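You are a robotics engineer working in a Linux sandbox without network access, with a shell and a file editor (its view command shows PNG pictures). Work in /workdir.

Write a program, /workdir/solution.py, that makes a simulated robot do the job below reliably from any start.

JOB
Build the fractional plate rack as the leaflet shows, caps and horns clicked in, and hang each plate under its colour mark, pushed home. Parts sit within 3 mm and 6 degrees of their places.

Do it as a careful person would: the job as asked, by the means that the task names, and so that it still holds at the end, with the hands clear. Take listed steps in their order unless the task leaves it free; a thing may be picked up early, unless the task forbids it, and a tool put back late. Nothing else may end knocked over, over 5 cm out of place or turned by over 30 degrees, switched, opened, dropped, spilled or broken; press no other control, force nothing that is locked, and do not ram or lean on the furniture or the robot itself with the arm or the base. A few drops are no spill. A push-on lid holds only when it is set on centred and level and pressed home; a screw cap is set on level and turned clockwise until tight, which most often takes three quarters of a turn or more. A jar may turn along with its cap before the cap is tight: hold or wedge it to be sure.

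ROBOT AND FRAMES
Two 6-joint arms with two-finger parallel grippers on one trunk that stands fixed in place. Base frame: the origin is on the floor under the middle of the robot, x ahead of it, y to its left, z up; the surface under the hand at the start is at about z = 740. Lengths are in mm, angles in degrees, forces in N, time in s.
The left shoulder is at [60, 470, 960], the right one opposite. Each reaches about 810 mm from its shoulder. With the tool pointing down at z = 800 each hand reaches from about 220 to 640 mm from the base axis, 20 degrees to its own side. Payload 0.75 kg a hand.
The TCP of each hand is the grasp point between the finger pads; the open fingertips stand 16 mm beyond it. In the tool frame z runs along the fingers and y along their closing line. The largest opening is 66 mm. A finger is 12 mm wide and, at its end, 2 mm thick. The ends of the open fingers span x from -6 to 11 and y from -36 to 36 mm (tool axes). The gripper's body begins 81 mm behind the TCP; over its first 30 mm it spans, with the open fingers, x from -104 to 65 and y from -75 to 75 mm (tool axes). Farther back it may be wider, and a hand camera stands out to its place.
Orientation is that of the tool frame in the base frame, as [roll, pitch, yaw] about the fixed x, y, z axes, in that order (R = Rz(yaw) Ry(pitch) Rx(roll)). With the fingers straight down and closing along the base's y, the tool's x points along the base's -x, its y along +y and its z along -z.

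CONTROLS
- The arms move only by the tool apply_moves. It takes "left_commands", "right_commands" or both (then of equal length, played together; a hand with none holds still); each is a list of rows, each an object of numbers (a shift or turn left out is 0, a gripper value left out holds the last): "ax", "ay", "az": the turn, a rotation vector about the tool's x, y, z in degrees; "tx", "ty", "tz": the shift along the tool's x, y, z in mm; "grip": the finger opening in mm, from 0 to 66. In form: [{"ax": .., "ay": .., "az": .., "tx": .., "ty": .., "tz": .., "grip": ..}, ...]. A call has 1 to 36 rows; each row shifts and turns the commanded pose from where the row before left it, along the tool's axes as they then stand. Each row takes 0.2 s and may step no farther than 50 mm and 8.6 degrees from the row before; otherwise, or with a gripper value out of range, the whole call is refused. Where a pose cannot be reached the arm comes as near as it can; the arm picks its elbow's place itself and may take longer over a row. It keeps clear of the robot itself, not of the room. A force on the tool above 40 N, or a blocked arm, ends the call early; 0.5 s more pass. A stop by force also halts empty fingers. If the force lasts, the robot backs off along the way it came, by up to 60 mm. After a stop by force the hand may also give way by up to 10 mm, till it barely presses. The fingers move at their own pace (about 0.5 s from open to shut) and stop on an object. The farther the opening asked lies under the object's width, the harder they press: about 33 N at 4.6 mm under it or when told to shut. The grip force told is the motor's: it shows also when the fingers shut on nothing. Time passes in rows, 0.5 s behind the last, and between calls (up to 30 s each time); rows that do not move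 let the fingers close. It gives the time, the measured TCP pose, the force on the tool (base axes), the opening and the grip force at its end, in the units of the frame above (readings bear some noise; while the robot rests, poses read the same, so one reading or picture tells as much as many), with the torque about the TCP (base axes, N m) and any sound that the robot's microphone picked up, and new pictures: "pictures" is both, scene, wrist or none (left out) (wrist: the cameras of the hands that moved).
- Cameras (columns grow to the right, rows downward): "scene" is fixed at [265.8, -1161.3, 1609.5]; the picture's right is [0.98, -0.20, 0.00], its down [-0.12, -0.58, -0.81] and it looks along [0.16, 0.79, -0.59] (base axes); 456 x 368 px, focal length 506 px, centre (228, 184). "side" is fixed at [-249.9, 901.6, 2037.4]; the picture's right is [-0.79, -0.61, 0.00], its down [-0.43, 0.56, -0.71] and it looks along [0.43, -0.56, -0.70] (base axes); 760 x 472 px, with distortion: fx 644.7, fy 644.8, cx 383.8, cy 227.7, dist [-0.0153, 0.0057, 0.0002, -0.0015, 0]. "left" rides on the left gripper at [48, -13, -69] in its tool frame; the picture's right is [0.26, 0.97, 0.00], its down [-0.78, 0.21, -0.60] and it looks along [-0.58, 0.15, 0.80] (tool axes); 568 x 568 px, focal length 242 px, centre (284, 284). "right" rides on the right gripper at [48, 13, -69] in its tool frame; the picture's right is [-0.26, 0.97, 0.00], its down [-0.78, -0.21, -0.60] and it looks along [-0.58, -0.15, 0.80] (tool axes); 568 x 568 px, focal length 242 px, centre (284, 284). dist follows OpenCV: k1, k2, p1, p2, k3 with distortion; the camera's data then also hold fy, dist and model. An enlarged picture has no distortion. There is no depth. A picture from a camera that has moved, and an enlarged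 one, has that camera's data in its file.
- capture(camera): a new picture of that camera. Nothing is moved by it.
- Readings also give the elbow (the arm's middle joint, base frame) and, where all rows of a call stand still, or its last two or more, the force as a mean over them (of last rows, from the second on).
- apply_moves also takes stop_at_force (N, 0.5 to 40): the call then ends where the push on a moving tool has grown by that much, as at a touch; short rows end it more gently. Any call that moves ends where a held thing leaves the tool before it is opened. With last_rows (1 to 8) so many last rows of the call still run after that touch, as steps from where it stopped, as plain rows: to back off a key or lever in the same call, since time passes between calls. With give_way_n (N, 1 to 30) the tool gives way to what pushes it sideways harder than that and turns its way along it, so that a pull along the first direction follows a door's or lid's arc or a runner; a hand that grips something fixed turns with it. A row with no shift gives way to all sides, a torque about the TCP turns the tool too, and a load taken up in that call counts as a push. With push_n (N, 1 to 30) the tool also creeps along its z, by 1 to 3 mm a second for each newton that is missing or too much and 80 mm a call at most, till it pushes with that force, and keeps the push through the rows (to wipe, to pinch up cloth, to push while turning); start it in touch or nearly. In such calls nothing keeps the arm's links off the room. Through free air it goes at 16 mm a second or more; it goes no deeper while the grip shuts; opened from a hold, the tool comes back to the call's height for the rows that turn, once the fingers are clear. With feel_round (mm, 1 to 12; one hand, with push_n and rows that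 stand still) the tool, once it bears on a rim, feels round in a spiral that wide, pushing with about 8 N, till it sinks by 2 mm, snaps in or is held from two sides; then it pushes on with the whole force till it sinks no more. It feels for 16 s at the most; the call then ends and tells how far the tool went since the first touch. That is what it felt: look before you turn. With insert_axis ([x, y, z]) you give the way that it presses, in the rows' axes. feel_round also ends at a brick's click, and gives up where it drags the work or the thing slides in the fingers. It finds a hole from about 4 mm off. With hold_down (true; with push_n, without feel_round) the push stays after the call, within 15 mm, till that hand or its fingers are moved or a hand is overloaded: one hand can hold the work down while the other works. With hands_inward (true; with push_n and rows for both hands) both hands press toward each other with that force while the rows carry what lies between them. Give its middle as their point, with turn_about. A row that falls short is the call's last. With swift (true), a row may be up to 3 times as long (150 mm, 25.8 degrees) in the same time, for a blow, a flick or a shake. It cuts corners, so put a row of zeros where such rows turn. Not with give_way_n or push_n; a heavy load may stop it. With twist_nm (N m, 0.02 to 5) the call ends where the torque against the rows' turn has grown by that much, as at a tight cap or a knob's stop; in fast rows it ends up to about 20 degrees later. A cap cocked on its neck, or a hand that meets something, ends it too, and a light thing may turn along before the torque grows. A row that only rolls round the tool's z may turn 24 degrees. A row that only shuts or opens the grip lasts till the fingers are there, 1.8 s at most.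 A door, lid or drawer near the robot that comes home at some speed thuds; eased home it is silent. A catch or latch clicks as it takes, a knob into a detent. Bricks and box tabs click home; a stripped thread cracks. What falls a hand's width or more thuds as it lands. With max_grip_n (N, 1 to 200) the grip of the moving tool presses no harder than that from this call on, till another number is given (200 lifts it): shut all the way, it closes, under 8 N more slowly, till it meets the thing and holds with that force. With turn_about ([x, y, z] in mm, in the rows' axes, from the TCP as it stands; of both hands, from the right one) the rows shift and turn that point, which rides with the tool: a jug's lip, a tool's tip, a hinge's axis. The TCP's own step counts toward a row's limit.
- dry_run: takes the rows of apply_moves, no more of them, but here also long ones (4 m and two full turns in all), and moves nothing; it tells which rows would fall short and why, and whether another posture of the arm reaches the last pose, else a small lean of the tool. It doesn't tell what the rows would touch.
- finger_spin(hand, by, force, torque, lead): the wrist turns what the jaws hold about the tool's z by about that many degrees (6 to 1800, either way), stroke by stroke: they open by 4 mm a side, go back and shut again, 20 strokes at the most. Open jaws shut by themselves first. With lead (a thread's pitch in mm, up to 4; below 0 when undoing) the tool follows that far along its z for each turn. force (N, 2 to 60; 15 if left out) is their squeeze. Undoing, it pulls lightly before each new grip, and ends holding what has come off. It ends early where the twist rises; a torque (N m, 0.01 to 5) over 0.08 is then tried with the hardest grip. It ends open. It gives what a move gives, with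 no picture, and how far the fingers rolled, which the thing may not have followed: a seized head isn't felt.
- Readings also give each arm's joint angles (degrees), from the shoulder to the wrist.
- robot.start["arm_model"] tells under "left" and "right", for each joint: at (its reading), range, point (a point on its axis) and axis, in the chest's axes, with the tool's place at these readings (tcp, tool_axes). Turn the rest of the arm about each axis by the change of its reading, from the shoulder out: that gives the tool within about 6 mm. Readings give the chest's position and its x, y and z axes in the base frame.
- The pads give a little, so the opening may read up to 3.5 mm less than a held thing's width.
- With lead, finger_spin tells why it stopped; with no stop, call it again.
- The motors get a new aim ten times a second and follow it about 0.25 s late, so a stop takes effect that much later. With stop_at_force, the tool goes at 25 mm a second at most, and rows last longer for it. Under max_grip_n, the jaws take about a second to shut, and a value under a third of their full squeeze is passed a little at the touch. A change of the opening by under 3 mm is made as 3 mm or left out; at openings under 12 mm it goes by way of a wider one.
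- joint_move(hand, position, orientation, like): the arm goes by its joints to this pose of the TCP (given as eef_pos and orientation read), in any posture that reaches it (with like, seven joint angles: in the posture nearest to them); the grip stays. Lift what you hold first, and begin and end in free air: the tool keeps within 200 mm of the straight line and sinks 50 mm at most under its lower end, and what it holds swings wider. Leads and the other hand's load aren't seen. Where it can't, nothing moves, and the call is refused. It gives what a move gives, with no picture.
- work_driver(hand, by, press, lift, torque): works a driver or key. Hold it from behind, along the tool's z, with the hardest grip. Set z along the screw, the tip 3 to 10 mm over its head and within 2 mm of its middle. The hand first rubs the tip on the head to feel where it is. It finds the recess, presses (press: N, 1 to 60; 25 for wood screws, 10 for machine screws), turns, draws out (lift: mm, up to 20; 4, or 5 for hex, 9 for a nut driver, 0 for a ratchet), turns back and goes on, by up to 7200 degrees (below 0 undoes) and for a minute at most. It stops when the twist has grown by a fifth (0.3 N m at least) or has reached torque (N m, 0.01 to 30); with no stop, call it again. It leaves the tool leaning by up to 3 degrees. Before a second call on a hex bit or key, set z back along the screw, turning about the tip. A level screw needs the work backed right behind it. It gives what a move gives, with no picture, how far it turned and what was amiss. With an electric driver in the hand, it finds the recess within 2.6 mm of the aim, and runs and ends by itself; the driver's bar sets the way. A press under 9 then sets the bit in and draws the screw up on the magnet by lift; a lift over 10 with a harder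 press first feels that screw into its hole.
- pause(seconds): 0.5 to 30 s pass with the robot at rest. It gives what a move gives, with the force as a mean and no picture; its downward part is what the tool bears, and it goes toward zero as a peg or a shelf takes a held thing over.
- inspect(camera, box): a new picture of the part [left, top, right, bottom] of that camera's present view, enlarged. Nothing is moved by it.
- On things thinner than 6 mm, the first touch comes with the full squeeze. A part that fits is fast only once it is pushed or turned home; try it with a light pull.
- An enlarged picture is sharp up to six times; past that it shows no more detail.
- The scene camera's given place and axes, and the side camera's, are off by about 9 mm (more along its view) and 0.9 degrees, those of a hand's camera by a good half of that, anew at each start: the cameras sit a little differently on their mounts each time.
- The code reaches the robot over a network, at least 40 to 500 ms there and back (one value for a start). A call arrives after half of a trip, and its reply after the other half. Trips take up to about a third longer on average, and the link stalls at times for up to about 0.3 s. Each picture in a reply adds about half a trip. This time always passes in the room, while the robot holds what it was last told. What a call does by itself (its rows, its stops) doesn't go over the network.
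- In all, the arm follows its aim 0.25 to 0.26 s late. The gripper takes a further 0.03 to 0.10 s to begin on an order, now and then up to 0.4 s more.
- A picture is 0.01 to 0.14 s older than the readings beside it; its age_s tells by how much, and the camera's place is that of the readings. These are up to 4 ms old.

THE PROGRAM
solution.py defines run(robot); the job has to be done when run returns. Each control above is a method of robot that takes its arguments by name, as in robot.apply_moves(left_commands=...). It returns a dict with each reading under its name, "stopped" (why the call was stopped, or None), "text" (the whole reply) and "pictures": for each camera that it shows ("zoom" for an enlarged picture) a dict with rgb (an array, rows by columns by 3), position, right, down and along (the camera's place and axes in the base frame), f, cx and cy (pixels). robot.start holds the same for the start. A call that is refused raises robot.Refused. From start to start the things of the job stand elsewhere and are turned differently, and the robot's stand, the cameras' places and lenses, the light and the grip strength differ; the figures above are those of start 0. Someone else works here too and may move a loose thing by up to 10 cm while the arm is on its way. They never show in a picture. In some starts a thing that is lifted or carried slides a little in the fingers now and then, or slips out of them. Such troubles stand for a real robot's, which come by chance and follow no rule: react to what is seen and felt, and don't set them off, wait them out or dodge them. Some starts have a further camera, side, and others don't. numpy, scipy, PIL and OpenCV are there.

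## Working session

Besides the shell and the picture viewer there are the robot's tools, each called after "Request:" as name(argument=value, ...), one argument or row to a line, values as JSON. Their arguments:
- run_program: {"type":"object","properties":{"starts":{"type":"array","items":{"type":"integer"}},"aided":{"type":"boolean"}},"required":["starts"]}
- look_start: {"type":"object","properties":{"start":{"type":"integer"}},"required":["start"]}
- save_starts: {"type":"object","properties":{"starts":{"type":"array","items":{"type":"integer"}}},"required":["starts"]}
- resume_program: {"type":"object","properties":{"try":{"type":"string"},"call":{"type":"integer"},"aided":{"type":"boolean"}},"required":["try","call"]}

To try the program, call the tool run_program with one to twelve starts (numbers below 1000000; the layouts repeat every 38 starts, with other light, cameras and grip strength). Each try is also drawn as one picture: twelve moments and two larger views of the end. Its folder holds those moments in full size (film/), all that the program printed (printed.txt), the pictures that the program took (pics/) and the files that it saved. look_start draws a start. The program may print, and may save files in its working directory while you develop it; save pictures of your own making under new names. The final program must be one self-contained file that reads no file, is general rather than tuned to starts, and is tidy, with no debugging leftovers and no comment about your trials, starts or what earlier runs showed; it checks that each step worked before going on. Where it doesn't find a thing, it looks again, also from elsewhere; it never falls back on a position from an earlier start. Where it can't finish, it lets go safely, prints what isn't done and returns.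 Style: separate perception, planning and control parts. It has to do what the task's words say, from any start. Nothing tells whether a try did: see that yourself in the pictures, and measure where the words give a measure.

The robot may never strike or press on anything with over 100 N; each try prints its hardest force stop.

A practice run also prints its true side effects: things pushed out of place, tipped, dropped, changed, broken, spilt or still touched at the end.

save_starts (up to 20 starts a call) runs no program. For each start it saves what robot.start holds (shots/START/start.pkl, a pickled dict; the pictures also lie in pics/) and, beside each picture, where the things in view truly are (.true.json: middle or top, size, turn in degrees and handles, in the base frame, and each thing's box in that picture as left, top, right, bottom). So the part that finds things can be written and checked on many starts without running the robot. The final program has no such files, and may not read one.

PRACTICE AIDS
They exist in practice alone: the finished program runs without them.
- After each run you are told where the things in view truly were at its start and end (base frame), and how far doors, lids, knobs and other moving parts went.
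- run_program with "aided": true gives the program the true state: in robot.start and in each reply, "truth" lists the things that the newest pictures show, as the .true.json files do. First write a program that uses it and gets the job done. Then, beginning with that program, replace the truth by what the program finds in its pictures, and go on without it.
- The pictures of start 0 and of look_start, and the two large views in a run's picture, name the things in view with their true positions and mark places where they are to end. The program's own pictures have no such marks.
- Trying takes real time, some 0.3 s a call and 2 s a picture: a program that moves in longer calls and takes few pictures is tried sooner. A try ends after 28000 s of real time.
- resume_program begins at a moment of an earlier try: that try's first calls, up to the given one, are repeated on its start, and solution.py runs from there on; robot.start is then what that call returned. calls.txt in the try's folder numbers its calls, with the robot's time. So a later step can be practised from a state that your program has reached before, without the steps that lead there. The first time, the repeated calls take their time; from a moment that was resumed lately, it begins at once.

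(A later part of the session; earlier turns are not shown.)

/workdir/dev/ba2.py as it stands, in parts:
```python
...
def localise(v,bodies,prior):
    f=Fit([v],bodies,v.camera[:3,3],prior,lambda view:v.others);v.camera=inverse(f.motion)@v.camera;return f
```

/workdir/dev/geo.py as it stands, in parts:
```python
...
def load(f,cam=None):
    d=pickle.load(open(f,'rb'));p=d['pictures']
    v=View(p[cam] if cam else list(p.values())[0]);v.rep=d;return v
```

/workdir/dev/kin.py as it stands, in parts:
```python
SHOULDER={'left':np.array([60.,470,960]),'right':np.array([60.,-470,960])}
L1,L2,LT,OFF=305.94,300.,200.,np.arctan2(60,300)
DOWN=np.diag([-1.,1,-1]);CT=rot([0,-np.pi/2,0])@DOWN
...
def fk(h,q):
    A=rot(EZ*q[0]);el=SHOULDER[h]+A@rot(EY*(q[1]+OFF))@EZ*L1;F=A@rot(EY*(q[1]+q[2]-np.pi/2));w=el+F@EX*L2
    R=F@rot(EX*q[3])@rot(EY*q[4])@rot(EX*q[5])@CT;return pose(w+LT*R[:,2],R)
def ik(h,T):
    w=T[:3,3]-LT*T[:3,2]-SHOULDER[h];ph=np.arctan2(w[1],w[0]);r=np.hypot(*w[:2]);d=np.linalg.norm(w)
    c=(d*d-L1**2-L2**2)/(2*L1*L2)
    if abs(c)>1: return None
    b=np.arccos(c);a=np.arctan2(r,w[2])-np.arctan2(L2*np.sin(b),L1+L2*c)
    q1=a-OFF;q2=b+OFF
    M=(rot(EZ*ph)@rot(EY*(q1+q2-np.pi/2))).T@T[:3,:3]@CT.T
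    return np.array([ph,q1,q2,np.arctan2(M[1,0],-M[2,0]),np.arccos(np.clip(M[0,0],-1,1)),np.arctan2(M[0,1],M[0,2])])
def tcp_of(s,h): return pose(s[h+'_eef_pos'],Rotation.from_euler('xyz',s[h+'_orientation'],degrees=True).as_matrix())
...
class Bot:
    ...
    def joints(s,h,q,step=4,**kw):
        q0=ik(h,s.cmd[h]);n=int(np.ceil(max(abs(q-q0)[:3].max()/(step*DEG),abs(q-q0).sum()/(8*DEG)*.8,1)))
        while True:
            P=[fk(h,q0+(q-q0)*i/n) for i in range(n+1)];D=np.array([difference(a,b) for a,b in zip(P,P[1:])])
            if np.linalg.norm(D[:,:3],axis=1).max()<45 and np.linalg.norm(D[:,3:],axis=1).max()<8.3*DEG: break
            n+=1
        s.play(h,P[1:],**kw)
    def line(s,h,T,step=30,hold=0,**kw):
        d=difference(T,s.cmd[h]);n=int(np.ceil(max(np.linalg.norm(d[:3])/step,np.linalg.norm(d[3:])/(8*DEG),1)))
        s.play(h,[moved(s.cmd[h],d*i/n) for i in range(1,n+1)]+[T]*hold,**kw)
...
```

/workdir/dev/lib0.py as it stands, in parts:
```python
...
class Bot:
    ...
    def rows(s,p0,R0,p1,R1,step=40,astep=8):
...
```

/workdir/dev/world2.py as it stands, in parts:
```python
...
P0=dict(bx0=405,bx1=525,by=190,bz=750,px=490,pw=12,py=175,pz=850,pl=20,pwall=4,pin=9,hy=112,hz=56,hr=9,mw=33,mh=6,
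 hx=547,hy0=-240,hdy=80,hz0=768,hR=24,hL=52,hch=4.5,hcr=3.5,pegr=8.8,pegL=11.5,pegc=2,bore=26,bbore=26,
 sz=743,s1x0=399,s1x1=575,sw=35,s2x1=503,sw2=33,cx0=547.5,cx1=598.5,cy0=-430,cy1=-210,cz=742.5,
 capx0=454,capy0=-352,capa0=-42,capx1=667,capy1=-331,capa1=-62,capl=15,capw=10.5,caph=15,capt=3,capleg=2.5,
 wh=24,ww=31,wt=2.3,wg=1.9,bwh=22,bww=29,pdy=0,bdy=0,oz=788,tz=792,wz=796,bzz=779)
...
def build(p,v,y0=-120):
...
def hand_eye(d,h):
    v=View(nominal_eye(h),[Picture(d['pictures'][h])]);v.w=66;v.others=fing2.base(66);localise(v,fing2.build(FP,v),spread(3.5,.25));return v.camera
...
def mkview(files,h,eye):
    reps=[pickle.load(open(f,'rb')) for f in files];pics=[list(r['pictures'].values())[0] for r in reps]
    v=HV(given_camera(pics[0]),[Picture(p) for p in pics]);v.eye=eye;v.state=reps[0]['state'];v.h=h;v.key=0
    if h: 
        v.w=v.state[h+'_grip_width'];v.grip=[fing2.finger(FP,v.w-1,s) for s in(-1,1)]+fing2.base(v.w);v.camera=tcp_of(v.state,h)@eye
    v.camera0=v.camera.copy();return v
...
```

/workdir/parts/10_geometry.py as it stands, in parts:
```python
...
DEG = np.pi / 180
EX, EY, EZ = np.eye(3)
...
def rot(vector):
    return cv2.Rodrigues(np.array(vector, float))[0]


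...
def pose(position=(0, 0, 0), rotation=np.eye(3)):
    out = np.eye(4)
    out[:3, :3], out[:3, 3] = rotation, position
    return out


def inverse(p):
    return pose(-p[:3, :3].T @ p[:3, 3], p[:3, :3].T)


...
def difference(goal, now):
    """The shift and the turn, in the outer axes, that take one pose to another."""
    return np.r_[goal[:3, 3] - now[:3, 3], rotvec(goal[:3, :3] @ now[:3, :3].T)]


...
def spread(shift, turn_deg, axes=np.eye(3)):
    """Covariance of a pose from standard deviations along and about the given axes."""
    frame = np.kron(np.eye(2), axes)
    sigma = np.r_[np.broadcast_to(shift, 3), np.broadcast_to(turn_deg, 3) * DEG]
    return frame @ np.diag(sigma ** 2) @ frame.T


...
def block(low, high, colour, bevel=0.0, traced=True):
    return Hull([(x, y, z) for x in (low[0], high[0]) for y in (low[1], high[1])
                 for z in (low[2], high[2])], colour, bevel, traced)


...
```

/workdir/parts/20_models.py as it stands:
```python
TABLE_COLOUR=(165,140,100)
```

```bash
cd /workdir; cat > dev/err.py <<'E'
from world2 import *
exec(open('/workdir/dev/kin.py').read())
P1={**P0,**{'bz': 752, 'pw': 11.5, 'py': 176, 'pz': 852.5, 'pl': 18, 'pwall': 5, 'pin': 8.3, 'hy': 112.6, 'hz': 57, 'hr': 9.5, 'mw': 30.0, 'mh': 7.2, 'hx': 549.0, 'hy0': -240.9,  'hz0': 767.5, 'hR': 23.5, 'hL': 52.2, 'hch': 4.5, 'hcr': 2.7, 'pegr': 8.9, 'pegL': 11.6, 'pegc': 2.1, 'bore': 26.2, 'bbore': 26, 'sz': 743.3,'sw': 36.8, 'sw2': 36, 'cx0': 550.1, 'cx1': 600.5, 'cy0': -432.7, 'cy1': -208.3, 'cz': 741.3, 'capt': 4, 'wh': 28, 'ww': 31, 'wt': 3, 'wg': 0.7, 'bwh': 29.0, 'bww': 31.9, 'pdy': 0.5, 'bdy': -0.3, 'bzz': 778.7}}
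if __name__=='__main__':
  out={}
  for s,y0 in((0,-120),(2,-20),(10,30)):
    d=pickle.load(open(f'shots/{s}/start.pkl','rb'))
    for h in('right','left'):
        E=hand_eye(d,h);rows=[]
        for k in range(20):
            f=f'runs/007_start{s}/{h}{k}.pkl';v=mkview([f],h,E);v.y0=y0
            if k==0: B=build(P1,v)[:-2]
            ft=localise(v,B,spread(4,2.2));T=tcp_of(v.state,h);Tt=v.camera@inverse(E)
            rows.append(dict(T=T,true=Tt,cov=ft.covariance,q=ft.quality,sup=ft.support,cmd=pickle.load(open(f,'rb'))['cmd'][h],cam=v.camera,state=v.state))
            if s==2 and k<12: print(h,k,(ik(h,T)/DEG).round(),difference(Tt,T)*[1,1,1,57.3,57.3,57.3],round(ft.quality,2),int(ft.support),np.sqrt(np.diag(ft.covariance))[:3].max().round(1))
        out[s,h]=rows;print(s,h,np.round(sorted(r['q'] for r in rows),2)[[0,1,2,10,19]])
  pickle.dump(out,open('tmp/err.pkl','wb'))
E
time python3 dev/err.py
cat > /tmp/t.py <<'E'
import sys;sys.path.insert(0,'dev')
from err import *
log,n0=pickle.load(open('runs/007_start2/log.pkl','rb'))
for s in(0,2,10):
  L,_=pickle.load(open(f'runs/007_start{s}/log.pkl','rb'))
  for h in('right','left'):
    Q=np.array([[ik(h,c),ik(h,tcp_of(r,h))] for hh,c,r in L[:43] if hh==h]);sg=np.sign(np.diff(Q[:,0],axis=0));lag=(Q[1:,0]-Q[1:,1])/DEG
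    F=np.array([np.linalg.lstsq(np.c_[sg[:,j],sg[:,j]*0+1],lag[:,j],rcond=None)[0] for j in range(6)])
    print(s,h,'play',F[:,0],'bias',F[:,1],'res',(lag-sg*F[:,0]-F[:,1]).std(0))
q0=ik('right',tcp_of(log[n0-1][2],'right'));c0=ik('right',log[n0-1][1]);print((c0-q0)/DEG,log[n0][2]['time_s']-log[n0-1][2]['time_s'])
for k,j in enumerate((0,1,2,4)):
    S=log[n0+20*k:n0+20*k+20]
    print(j,'cmd',np.array([(ik('right',c)-q0)[j]/DEG for _,c,r in S]));print('  got',np.array([(ik('right',tcp_of(r,'right'))-q0)[j]/DEG for _,c,r in S]))
E
python3 /tmp/t.py
```

```text
0 right [0.72 0.74 0.75 0.78 0.85]
0 left [0.7  0.71 0.72 0.82 0.88]
right 0 [ -3.  12. 109.  36.  56. -41.] [ 5.59 -4.97  6.8   2.63 -1.16 -2.31] 0.71 890 0.5
right 1 [ 18.  30.  84.  49.  61. -94.] [ 7.32 -5.17  9.65  3.02 -0.55 -2.65] 0.76 1008 0.4
right 2 [39. 25. 86.  7. 58. 22.] [-0.88 -0.44  4.77  3.26  1.29 -1.59] 0.83 631 0.9
right 3 [ 30.  41.  69.  59.  55. -89.] [ 9.38 -6.62 11.39  2.85  0.28 -2.71] 0.74 1033 0.7
right 4 [ 19.  33.  68.   7.  73. -27.] [ 0.66 -1.58  3.8   3.52  0.15 -0.8 ] 0.82 511 0.7
right 5 [ 42.  47.  50.  36.  58. -60.] [ 3.5  -3.5  11.91  3.12  0.65 -1.57] 0.7 1095 0.7
right 6 [  6.  14. 106.  21.  47.  -8.] [ 2.71 -4.19  5.27  2.87 -0.41 -2.14] 0.73 728 0.5
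right 7 [ 10.  19.  89.  16.  70. -85.] [ 1.66 -0.66  4.51  3.3  -0.77 -1.3 ] 0.74 1077 0.8
right 8 [ 26.  33.  68.  20.  66. -17.] [ 2.35 -1.57  7.33  3.4   0.51 -1.17] 0.79 881 0.4
right 9 [   3.   26.   94.   49.   68. -110.] [ 6.86 -5.6   8.46  2.48 -1.36 -3.07] 0.74 986 0.6
right 10 [ 59.  36.  63. -15.  47.  44.] [-0.37 -3.84  4.38  2.37  2.38 -0.53] 0.69 1169 0.6
right 11 [ 50.  53.  37.  27.  61. -47.] [ 2.09 -3.61 10.74  3.18  1.22 -0.96] 0.72 1116 0.7
2 right [0.69 0.7  0.71 0.74 0.83]
left 0 [-57.  49.  42.   3.  78. -27.] [-6.1  -3.52  5.02 -4.86  2.21  2.73] 0.86 529 1.1
left 1 [ -9.  34.  73. -43.  73.  94.] [ 6.51  5.57  9.96 -3.64 -0.29  5.29] 0.78 706 0.6
left 2 [-11.  17.  91. -16.  67.  20.] [ 2.99  1.81  5.93 -4.21 -1.22  4.89] 0.68 1387 0.5
left 3 [-49.  42.  60. -35.  50.  58.] [ 5.48  1.76 13.01 -4.29  2.12  4.69] 0.81 686 0.8
left 4 [-36.   4. 115.  22.  36. -26.] [-4.49  0.53  3.8  -5.9   1.12  3.7 ] 0.65 1212 0.5
left 5 [ -6.  14. 112. -48.  60. 111.] [ 8.17  7.64  7.97 -2.35 -0.41  6.32] 0.68 1367 0.4
left 6 [-46.  23.  90. -12.  42.   4.] [ 0.01 -0.54  9.27 -4.84  1.25  4.66] 0.84 688 0.7
left 7 [-24.  25.  80. -16.  68.  71.] [ 1.4  -1.11  7.61 -4.6  -0.41  4.31] 0.75 1214 0.4
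left 8 [ -6.   4. 123. -48.  35.  45.] [ 5.1  13.51  7.48 -3.24 -0.24  6.42] 0.68 1296 0.3
left 9 [-36.  41.  57. -24.  67.  60.] [ 2.09 -0.01 10.69 -4.47  1.11  4.22] 0.83 819 0.9
left 10 [-53.  14.  96.  17.  52. -36.] [-7.14 -2.7   4.01 -5.47  2.11  3.23] 0.73 1056 0.6
left 11 [-13.  10. 110. -19.  58.  87.] [ 2.82  1.13  4.98 -3.66 -1.07  5.3 ] 0.7 1704 0.3
2 left [0.65 0.67 0.68 0.78 0.86]
10 right [0.71 0.72 0.72 0.76 0.86]
10 left [0.72 0.73 0.73 0.83 0.88]
0 right play [0.26 0.48 0.49 0.09 0.14 0.5 ] bias [ 0.04 -0.28 -0.3  -0.75 -0.09  0.5 ] res [0.25 0.35 0.34 0.35 0.26 0.36]
0 left play [0.24 0.51 0.25 0.25 0.01 0.58] bias [-0.07 -0.43  0.25 -0.01 -0.29 -0.08] res [0.13 0.33 0.3  0.42 0.22 0.4 ]
2 right play [0.28 0.62 0.35 0.32 0.14 0.51] bias [ 0.07 -0.52  0.12 -0.52 -0.3   0.25] res [0.14 0.28 0.53 0.44 0.29 0.37]
2 left play [0.17 0.51 0.36 0.15 0.04 0.51] bias [ 0.14 -0.55  0.4  -0.61 -0.31  0.16] res [0.12 0.26 0.31 0.49 0.25 0.32]
10 right play [0.22 0.58 0.67 0.21 0.06 0.42] bias [-0.03 -0.69 -0.36  1.13  0.12 -0.23] res [0.11 0.28 0.27 0.34 0.23 0.26]
10 left play [0.29 0.61 0.49 0.28 0.07 0.47] bias [ 0.06 -0.33  0.07 -0.25 -0.14  0.05] res [0.1  0.25 0.2  0.42 0.19 0.35]
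[ 0.37  0.39 -0.53 -0.76 -0.37  0.45] 1.200000000000017
0 cmd [ 0.67  0.97  1.27  1.57  1.87  2.17  1.87  1.57  1.27  0.97  0.67  0.37  0.07 -0.23 -0.53 -0.83 -0.53 -0.23  0.07  0.37]
  got [ 0.2   0.35  0.59  0.88  1.23  1.53  1.55  1.47  1.49  1.25  0.92  0.67  0.17 -0.   -0.22 -0.48 -0.52 -0.53 -0.44 -0.15]
1 cmd [ 0.69  0.99  1.29  1.59  1.89  2.19  1.89  1.59  1.29  0.99  0.69  0.39  0.09 -0.21 -0.51 -0.81 -0.51 -0.21  0.09  0.39]
  got [0.29 0.39 0.67 1.14 1.37 1.68 1.92 1.87 1.78 1.82 1.52 1.26 0.96 0.62 0.14 0.04 0.08 0.01 0.02 0.04]
2 cmd [-0.23  0.07  0.37  0.67  0.97  1.27  0.97  0.67  0.37  0.07 -0.23 -0.53 -0.83 -1.13 -1.43 -1.73 -1.43 -1.13 -0.83 -0.53]
  got [-0.14 -0.01  0.27  0.56  0.72  0.85  0.87  0.88  0.88  0.68  0.63 -0.05 -0.03 -0.24 -0.45 -1.05 -1.15 -1.09 -1.   -0.59]
4 cmd [ 0.08  0.53  0.98  1.43  1.88  2.33  1.88  1.43  0.98  0.53  0.08 -0.37 -0.82 -1.27 -1.72 -2.17 -1.72 -1.27 -0.82 -0.37]
  got [-0.02  0.44  0.6   0.96  1.79  1.88  1.97  2.    1.26  1.05  0.36  0.11 -0.72 -0.71 -1.23 -1.86 -1.81 -1.15 -1.07 -0.55]
real	0m15.696s
user	0m30.159s
sys	0m0.896s
```

```bash
cd /workdir; cat > dev/err2.py <<'E'
from err import *
D=pickle.load(open('tmp/err.pkl','rb'))
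def jac(h,q):
    T=fk(h,q);return np.array([difference(fk(h,q+1e-5*e),T)/1e-5 for e in np.eye(6)]).T
def pts(h,q):
    A=rot(EZ*q[0]);el=SHOULDER[h]+A@rot(EY*(q[1]+OFF))@EZ*L1;T=fk(h,q);w=T[:3,3]-LT*T[:3,2]
    return np.array([(SHOULDER[h]+el)/2,(el+w)/2,w+80*T[:3,2]])
def grav(h,q):
    m=np.array([.8,.8,.9]);return np.array([-9.81e-3*(m@(pts(h,q+1e-5*e)[:,2]-pts(h,q)[:,2]))/1e-5 for e in np.eye(6)])
def skew(v): return np.cross(np.eye(3),v)
def design(h,r,parts):
    T=r['T'];q=ik(h,T);J=jac(h,q);g=grav(h,q);lag=ik(h,r['cmd'])-q;R=T[:3,:3]
    P=dict(off=(J,3*DEG),flex=(J*g,.5*DEG),gsign=(J*np.tanh(g/.1),.5*DEG),lag=(J*np.tanh(lag/(.2*DEG)),.3*DEG),scale=(J*(q-[0,.5,1.3,0,1,0]),.02),
      sin=(np.c_[J*np.sin(q),J*np.cos(q)],.7*DEG),tool=(np.kron(np.eye(2),R)*[1.5,1.5,1.5,.3*DEG,.3*DEG,.3*DEG],1),
      base=(np.block([[np.eye(3)*3,-skew(T[:3,3]-SHOULDER[h])*.3*DEG],[np.zeros((3,3)),np.eye(3)*.3*DEG]]),1),
      toolbig=(np.kron(np.eye(2),R)*[5,5,5,2*DEG,2*DEG,2*DEG],1),const=(np.diag([5,5,5,2*DEG,2*DEG,2*DEG]),1))
    return np.hstack([P[k][0]*P[k][1] for k in parts])
if __name__=='__main__':
  for parts in(['off'],['off','flex'],['off','flex','tool','base'],['off','flex','tool','base','gsign'],['off','flex','tool','base','lag'],['off','flex','tool','base','sin'],['off','flex','toolbig','base','const'],['off','flex','tool','base','gsign','lag','sin','scale']):
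    res=[]
    for (s,h),rows in D.items():
        A=[design(h,r,parts) for r in rows];y=[difference(r['true'],r['T']) for r in rows];W=[np.linalg.inv(r['cov']*2+spread(.5,.1)) for r in rows]
        Hs=[a.T@w@a for a,w in zip(A,W)];gs=[a.T@w@b for a,w,b in zip(A,W,y)];H=sum(Hs)+np.eye(A[0].shape[1]);g=sum(gs)
        res+=[(y[i]-A[i]@np.linalg.solve(H-Hs[i],g-gs[i]))*[1,1,1,57.3,57.3,57.3] for i in range(20)]
        if len(parts)==8: x=np.linalg.solve(H,g);print(s,h,'off',x[:6]*3,'flex',x[6:12]*.5,'gs',x[24:30]*.5,'lag',x[30:36]*.3)
    res=np.array(res);print(parts,res.std(0),abs(res).max(0))
E
python3 dev/err2.py
```

```text
['off'] [1.43 1.79 1.02 0.27 0.24 0.15] [6.19 5.74 3.87 0.73 0.59 0.4 ]
['off', 'flex'] [1.33 1.55 0.82 0.24 0.23 0.15] [5.41 5.31 2.59 0.67 0.67 0.47]
['off', 'flex', 'tool', 'base'] [0.51 0.54 0.45 0.12 0.15 0.12] [1.22 1.54 1.45 0.47 0.41 0.38]
['off', 'flex', 'tool', 'base', 'gsign'] [0.51 0.56 0.45 0.12 0.15 0.12] [1.23 1.51 1.48 0.47 0.42 0.36]
['off', 'flex', 'tool', 'base', 'lag'] [0.49 0.5  0.46 0.12 0.15 0.11] [1.32 1.28 1.09 0.48 0.45 0.34]
['off', 'flex', 'tool', 'base', 'sin'] [0.51 0.52 0.45 0.12 0.14 0.11] [1.39 1.54 1.28 0.46 0.4  0.33]
['off', 'flex', 'toolbig', 'base', 'const'] [0.52 0.55 0.44 0.12 0.15 0.12] [1.38 1.46 1.29 0.46 0.39 0.38]
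0 right off [-0.63 -0.02  0.26  1.43 -1.03 -0.32] flex [ 0.    0.02 -0.08 -0.16 -0.2   0.  ] gs [ 0.   -0.    0.01 -0.03  0.02  0.  ] lag [ 0.01  0.03  0.05  0.05  0.04 -0.01]
0 left off [-0.52  0.83 -1.23  1.02  0.84 -1.54] flex [ 0.   -0.05  0.12  0.03  0.04  0.  ] gs [ 0.    0.02 -0.03  0.07  0.03  0.  ] lag [0.01 0.01 0.03 0.01 0.04 0.12]
2 right off [-0.75 -0.02  0.63  3.34 -1.27 -1.19] flex [ 0.   -0.01 -0.12  0.04 -0.4   0.  ] gs [ 0.   -0.    0.02  0.01  0.11  0.  ] lag [0.04 0.04 0.07 0.03 0.04 0.04]
2 left off [ 1.53  1.14  0.17 -4.08 -2.14 -1.43] flex [ 0.   -0.05 -0.   -0.02 -0.1  -0.  ] gs [ 0.    0.03  0.   -0.01  0.01 -0.  ] lag [-0.02  0.03  0.06  0.04  0.19  0.06]
10 right off [ 0.72 -0.42 -0.07 -1.64 -0.17 -3.85] flex [ 0.    0.04  0.04 -0.02 -0.08  0.  ] gs [ 0.   -0.01 -0.   -0.    0.07  0.  ] lag [ 0.02  0.    0.01 -0.01  0.03  0.03]
10 left off [ 0.16  0.44 -0.95 -0.94  0.4  -1.07] flex [ 0.   -0.    0.01  0.02 -0.02  0.  ] gs [ 0.    0.01 -0.03 -0.01  0.09  0.  ] lag [-0.    0.01  0.02  0.04  0.02  0.12]
['off', 'flex', 'tool', 'base', 'gsign', 'lag', 'sin', 'scale'] [0.52 0.52 0.46 0.13 0.15 0.1 ] [1.26 1.55 1.17 0.47 0.38 0.32]
```

```bash
cd /workdir
cat > /tmp/t.py <<'E'
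import sys;sys.path.insert(0,'dev')
from err2 import *
for s in(0,2,10):
  L,_=pickle.load(open(f'runs/007_start{s}/log.pkl','rb'))
  for h in('right','left'):
    X=[];Y=[]
    for hh,c,r in L:
        if hh==h:
            q=ik(h,tcp_of(r,h));X.append((ik(h,c)-q)/DEG);Y.append(jac(h,q).T@np.r_[np.array(r[h+'_wrist_force'])*1e-3,r[h+'_torque']])
    X=np.array(X);Y=np.array(Y);F=np.array([np.polyfit(Y[:,j],X[:,j],1) for j in range(6)])
    print(s,h,'deg/Nm',F[:,0],'c',F[:,1],'res',(X-Y*F[:,0]-F[:,1]).std(0),'tau',Y.std(0))
for (s,h),rows in D.items():
    parts=['off','tool','base'];A=[design(h,r,parts) for r in rows];y=[difference(r['true'],r['T']) for r in rows];W=[np.linalg.inv(r['cov']*2+spread(.5,.1)) for r in rows]
    x=np.linalg.solve(sum(a.T@w@a for a,w in zip(A,W))+np.eye(18),sum(a.T@w@b for a,w,b in zip(A,W,y)));print(s,h,'tool',x[6:12]*[1.5,1.5,1.5,.3,.3,.3],'base',x[12:]*[3,3,3,.3,.3,.3])
E
python3 /tmp/t.py
cat > /tmp/main.py <<'E'
import pickle
def run(robot):
    b=Bot(robot);h='right'
    def rep(n):
        r=b.last;print(n,r['right_eef_pos'],r['right_orientation'],r['right_wrist_force'],r['right_torque'],r['stopped'],r['time_s'],[l for l in r['text'].split('\n') if not l.startswith(('left','right_','chest','time','right joints','truth'))])
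    b.joints(h,ik(h,pose([440,-200,800],DOWN)),grip=0);rep('hover')
    b.line(h,pose([440,-200,780],DOWN));rep('low')
    b.last=robot.apply_moves(right_commands=[dict(tz=5)]*8,stop_at_force=10);rep('stop10')
    b.last=robot.apply_moves(right_commands=[{}]);rep('zero')
    b.last=robot.apply_moves(right_commands=[dict(tz=5)]);rep('+5')
    b.last=robot.apply_moves(right_commands=[dict(tz=5)]);rep('+5')
    b.last=robot.apply_moves(right_commands=[dict(tz=5)]);rep('+5')
    b.last=robot.apply_moves(right_commands=[dict(tz=5)]);rep('+5')
    b.last=robot.apply_moves(right_commands=[{}]);rep('zero')
    b.last=robot.pause(seconds=3);rep('pause')
    b.last=robot.apply_moves(right_commands=[dict(tz=-10)]);rep('-10')
    b.last=robot.apply_moves(right_commands=[dict(tz=-10)]);rep('-10')
    b.last=robot.apply_moves(right_commands=[dict(tz=-10)]);rep('-10')
    b.last=robot.apply_moves(right_commands=[{}]*12,push_n=20);rep('push20')
    b.last=robot.apply_moves(right_commands=[{}]);rep('zero')
    b.last=robot.apply_moves(right_commands=[dict(tz=-10)]);rep('-10')
    b.last=robot.apply_moves(right_commands=[dict(tz=-10)]);rep('-10')
    b.last=robot.apply_moves(right_commands=[dict(tz=-10)]);rep('-10')
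    b.last=robot.apply_moves(right_commands=[{}]*4,push_n=5,insert_axis=[1,0,0]);rep('axis')
    b.last=robot.joint_move(hand='right',position=[440,-200,850],orientation=[180,0,180]);rep('jm')
E
cat parts/10_geometry.py parts/20_models.py parts/30_perception.py dev/kin.py /tmp/main.py > solution.py
```

```text
0 right deg/Nm [-0.23 -0.2  -0.11 -0.06 -0.05 -2.05] c [ 0.09  0.15 -0.44 -0.48  0.11  0.24] res [0.21 0.47 0.27 0.25 0.25 0.27] tau [0.48 0.72 1.75 0.19 1.19 0.07]
0 left deg/Nm [ 0.05  0.04 -0.07 -0.07 -0.06 -6.6 ] c [-0.09 -0.42  0.23  0.09 -0.2  -0.08] res [0.26 0.58 0.34 0.57 0.31 0.51] tau [0.77 0.97 2.62 0.24 2.04 0.07]
2 right deg/Nm [-0.14 -0.16 -0.08 -0.26 -0.09 -1.62] c [ 0.18  0.01 -0.12 -0.65 -0.12  0.11] res [0.24 0.46 0.33 0.27 0.23 0.3 ] tau [0.54 0.74 2.01 0.17 1.39 0.06]
2 left deg/Nm [ 0.03  0.1  -0.1  -1.19 -0.06 -5.82] c [ 0.1  -0.52  0.39 -0.38 -0.23  0.13] res [0.2  0.54 0.34 0.55 0.29 0.43] tau [0.88 0.73 2.92 0.27 2.11 0.08]
10 right deg/Nm [-0.03 -0.23 -0.16 -0.02 -0.03 -2.49] c [ 0.04 -0.22 -0.62  0.9   0.3  -0.25] res [0.19 0.44 0.31 0.23 0.19 0.22] tau [0.51 0.77 1.96 0.16 1.35 0.05]
10 left deg/Nm [-0.13  0.1  -0.17 -0.2  -0.03 -5.96] c [ 0.12 -0.37  0.12 -0.24 -0.12  0.06] res [0.27 0.63 0.23 0.54 0.21 0.42] tau [0.79 0.69 2.7  0.28 1.88 0.07]
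0 right tool [-0.07  0.28  0.86 -0.37  0.25 -0.  ] base [-5.89 -1.69  1.48  0.11 -0.02 -0.01]
0 left tool [-0.37  0.16  0.25  0.02 -0.26 -0.02] base [ 1.92 -0.03  1.13 -0.1   0.36 -0.  ]
2 right tool [-0.09  0.04 -0.36  0.14  0.34 -0.01] base [-3.79 -3.89  1.39  0.35  0.17 -0.01]
2 left tool [ 0.23  0.44 -0.25  0.09  0.24 -0.02] base [-10.38   4.62   3.18  -0.46   0.1    0.01]
10 right tool [-0.26  0.1   0.53 -0.19  0.12 -0.04] base [-3.44  0.37  1.55 -0.14  0.39  0.01]
10 left tool [-0.39 -0.03  0.63 -0.12 -0.51 -0.01] base [-1.05  0.64  1.29 -0.09  0.24  0.  ]
```

Request:
run_program(
  starts=[0],
  aided=true,
)

```text
start 0: the program ran to its end; ended at 33 s after 20 calls; force stops 0; side effects: none; picture: runs/008_start0/film.png
truly, at the start (base frame, mm): plywood back panel middle [595.0, -120.0, 796.0], turned -90.0 degrees; rubber bumper middle [415.0, -512.0, 779.0], turned -90.0 degrees; orange eighth-kilo plate middle [415.0, 143.0, 788.0], turned -90.0 degrees; orange eighth-kilo plate middle [487.0, 143.0, 788.0], turned -90.0 degrees; orange eighth-kilo plate middle [451.0, 263.0, 788.0], turned -90.0 degrees; orange eighth-kilo plate middle [523.0, 263.0, 788.0], turned -90.0 degrees; rubber bumper middle [451.0, -512.0, 779.0], turned -90.0 degrees; teal quarter-kilo plate middle [451.0, 142.0, 792.0], turned -90.0 degrees; teal quarter-kilo plate middle [559.0, 142.0, 792.0], turned -90.0 degrees; teal quarter-kilo plate middle [415.0, 262.0, 792.0], turned -90.0 degrees; teal quarter-kilo plate middle [559.0, 262.0, 792.0], turned -90.0 degrees; rubber bumper middle [487.0, -512.0, 779.0], turned -90.0 degrees; white half-kilo plate middle [523.0, 142.0, 796.0], turned -90.0 degrees; white half-kilo plate middle [487.0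, 262.0, 796.0], turned -90.0 degrees; channel cap middle [454.0, -352.0, 747.0], turned -42.0 degrees; channel cap middle [667.0, -331.0, 747.0], turned -62.0 degrees
truly, at the end (base frame, mm): plywood back panel middle [595.0, -120.0, 796.0], turned -90.0 degrees; rubber bumper middle [415.0, -512.0, 779.0], turned -90.0 degrees; orange eighth-kilo plate middle [415.0, 143.0, 788.0], turned -90.0 degrees; orange eighth-kilo plate middle [487.0, 143.0, 788.0], turned -90.0 degrees; orange eighth-kilo plate middle [451.0, 263.0, 788.0], turned -90.0 degrees; orange eighth-kilo plate middle [523.0, 263.0, 788.0], turned -90.0 degrees; rubber bumper middle [451.0, -512.0, 779.0], turned -90.0 degrees; teal quarter-kilo plate middle [451.0, 142.0, 792.0], turned -90.0 degrees; teal quarter-kilo plate middle [559.0, 142.0, 792.0], turned -90.0 degrees; teal quarter-kilo plate middle [415.0, 262.0, 792.0], turned -90.0 degrees; teal quarter-kilo plate middle [559.0, 262.0, 792.0], turned -90.0 degrees; rubber bumper middle [487.0, -512.0, 779.0], turned -90.0 degrees; white half-kilo plate middle [523.0, 142.0, 796.0], turned -90.0 degrees; white half-kilo plate middle [487.0, 262.0, 796.0], turned -90.0 degrees; channel cap middle [454.0, -352.0, 747.0], turned -42.0 degrees; channel cap middle [667.0, -331.0, 747.0], turned -62.0 degrees
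hover [441.5, -196.1, 806.5] [179.5, 0.2, -179.8] [0.4, 1.6, 3.2] [-0.06, 0.01, -0.08] None 2.6 []
low [441.2, -196.3, 786.2] [179.5, 0.1, -179.8] [0.6, 0.5, 2.3] [-0.08, 0.05, -0.07] None 3.9 []
stop10 [442.2, -195.8, 767.9] [179.4, 0.3, -179.9] [0.9, 0.5, 0.2] [0.06, -0.05, -0.02] stopped in row 6 (right hand): the force on the tool changed by as much as was asked; the commanded pose now lies on the row's line, as far along as the tool got 6.3 ["stopped in row 6 (right hand): the force on the tool changed by as much as was asked; the commanded pose now lies on the row's line, as far along as the tool got"]
zero [442.2, -195.8, 767.9] [179.4, 0.3, -179.9] [1.0, 0.7, -0.1] [0.0, 0.07, 0.02] None 7.5 []
+5 [442.8, -195.4, 768.0] [179.2, 0.5, -179.9] [-3.2, -0.7, 5.3] [-0.08, 0.19, -0.06] None 8.7 []
+5 [443.3, -195.2, 767.9] [179.1, 0.6, -179.9] [-6.1, -4.9, 12.0] [-0.07, 0.31, 0.0] None 9.9 []
+5 [443.8, -194.3, 767.8] [179.0, 0.8, -179.9] [-7.7, -6.4, 19.2] [-0.14, 0.39, 0.02] None 11.1 []
+5 [444.3, -194.0, 767.8] [178.9, 1.0, -179.9] [-12.9, -9.3, 25.3] [-0.2, 0.49, 0.07] None 12.3 []
zero [444.8, -193.9, 767.9] [178.9, 1.0, -179.9] [-11.5, -9.2, 25.1] [-0.22, 0.52, 0.04] None 13.6 []
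pause [445.3, -193.5, 767.9] [178.8, 1.1, -179.9] [-10.6, -7.3, 25.5] [-0.18, 0.47, 0.02] None 17.6 []
-10 [445.4, -193.4, 767.5] [178.8, 1.1, -179.9] [-1.4, -0.4, 12.6] [0.0, 0.1, 0.1] None 18.8 []
-10 [443.6, -194.5, 767.8] [179.2, 0.6, -179.9] [4.0, 3.3, -1.4] [0.12, -0.04, -0.04] None 20.0 []
-10 [440.4, -196.7, 770.3] [179.8, -0.3, -179.9] [7.2, 4.7, -4.4] [0.1, -0.02, -0.02] None 21.2 []
push20 [445.7, -193.3, 767.8] [178.8, 1.2, -179.9] [-6.6, -4.8, 21.0] [-0.02, 0.24, 0.02] None 24.7 []
zero [445.7, -193.3, 767.8] [178.8, 1.2, -179.9] [-6.4, -4.7, 22.0] [-0.08, 0.28, 0.06] None 26.0 []
-10 [445.5, -193.3, 767.8] [178.8, 1.1, -179.9] [1.5, 2.1, 8.5] [0.05, -0.02, -0.02] None 27.2 []
-10 [442.1, -195.5, 767.8] [179.4, 0.3, -179.9] [6.6, 4.9, -2.4] [0.14, -0.06, -0.01] None 28.4 []
-10 [440.5, -196.6, 774.9] [179.7, -0.1, -179.8] [7.7, 5.6, -4.6] [0.06, -0.06, -0.04] None 29.7 []
axis [430.7, -199.6, 775.5] [179.8, -0.2, -179.9] [8.4, 5.6, -5.2] [-0.01, 0.11, 0.06] None 31.5 []
jm [432.0, -203.1, 831.1] [-178.6, -2.1, -179.8] [-0.4, 0.4, -5.5] [0.02, 0.02, -0.07] None 32.9 []
```

```bash
cd /workdir; ls; ls parts dev runs; wc -l parts/*.py dev/*.py
```

```text
core.py
dev
parts
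pics
runs
shots
solution.py
start0
tmp
dev:
ba.py
ba2.py
cal.py
err.py
err2.py
fing.py
fing2.py
geo.py
kin.py
lib0.py
mk.sh
model0.py
mont.py
pm.py
world2.py

parts:
10_geometry.py
20_models.py
30_perception.py

runs:
002_start1
004_start0
005_start0
006_start0
007_start0
007_start10
007_start2
008_start0
  202 parts/10_geometry.py
    1 parts/20_models.py
  233 parts/30_perception.py
   53 dev/ba.py
   51 dev/ba2.py
   71 dev/cal.py
   17 dev/err.py
   26 dev/err2.py
   21 dev/fing.py
   31 dev/fing2.py
   22 dev/geo.py
   47 dev/kin.py
   56 dev/lib0.py
   56 dev/model0.py
   15 dev/mont.py
    8 dev/pm.py
   65 dev/world2.py
  975 total
```

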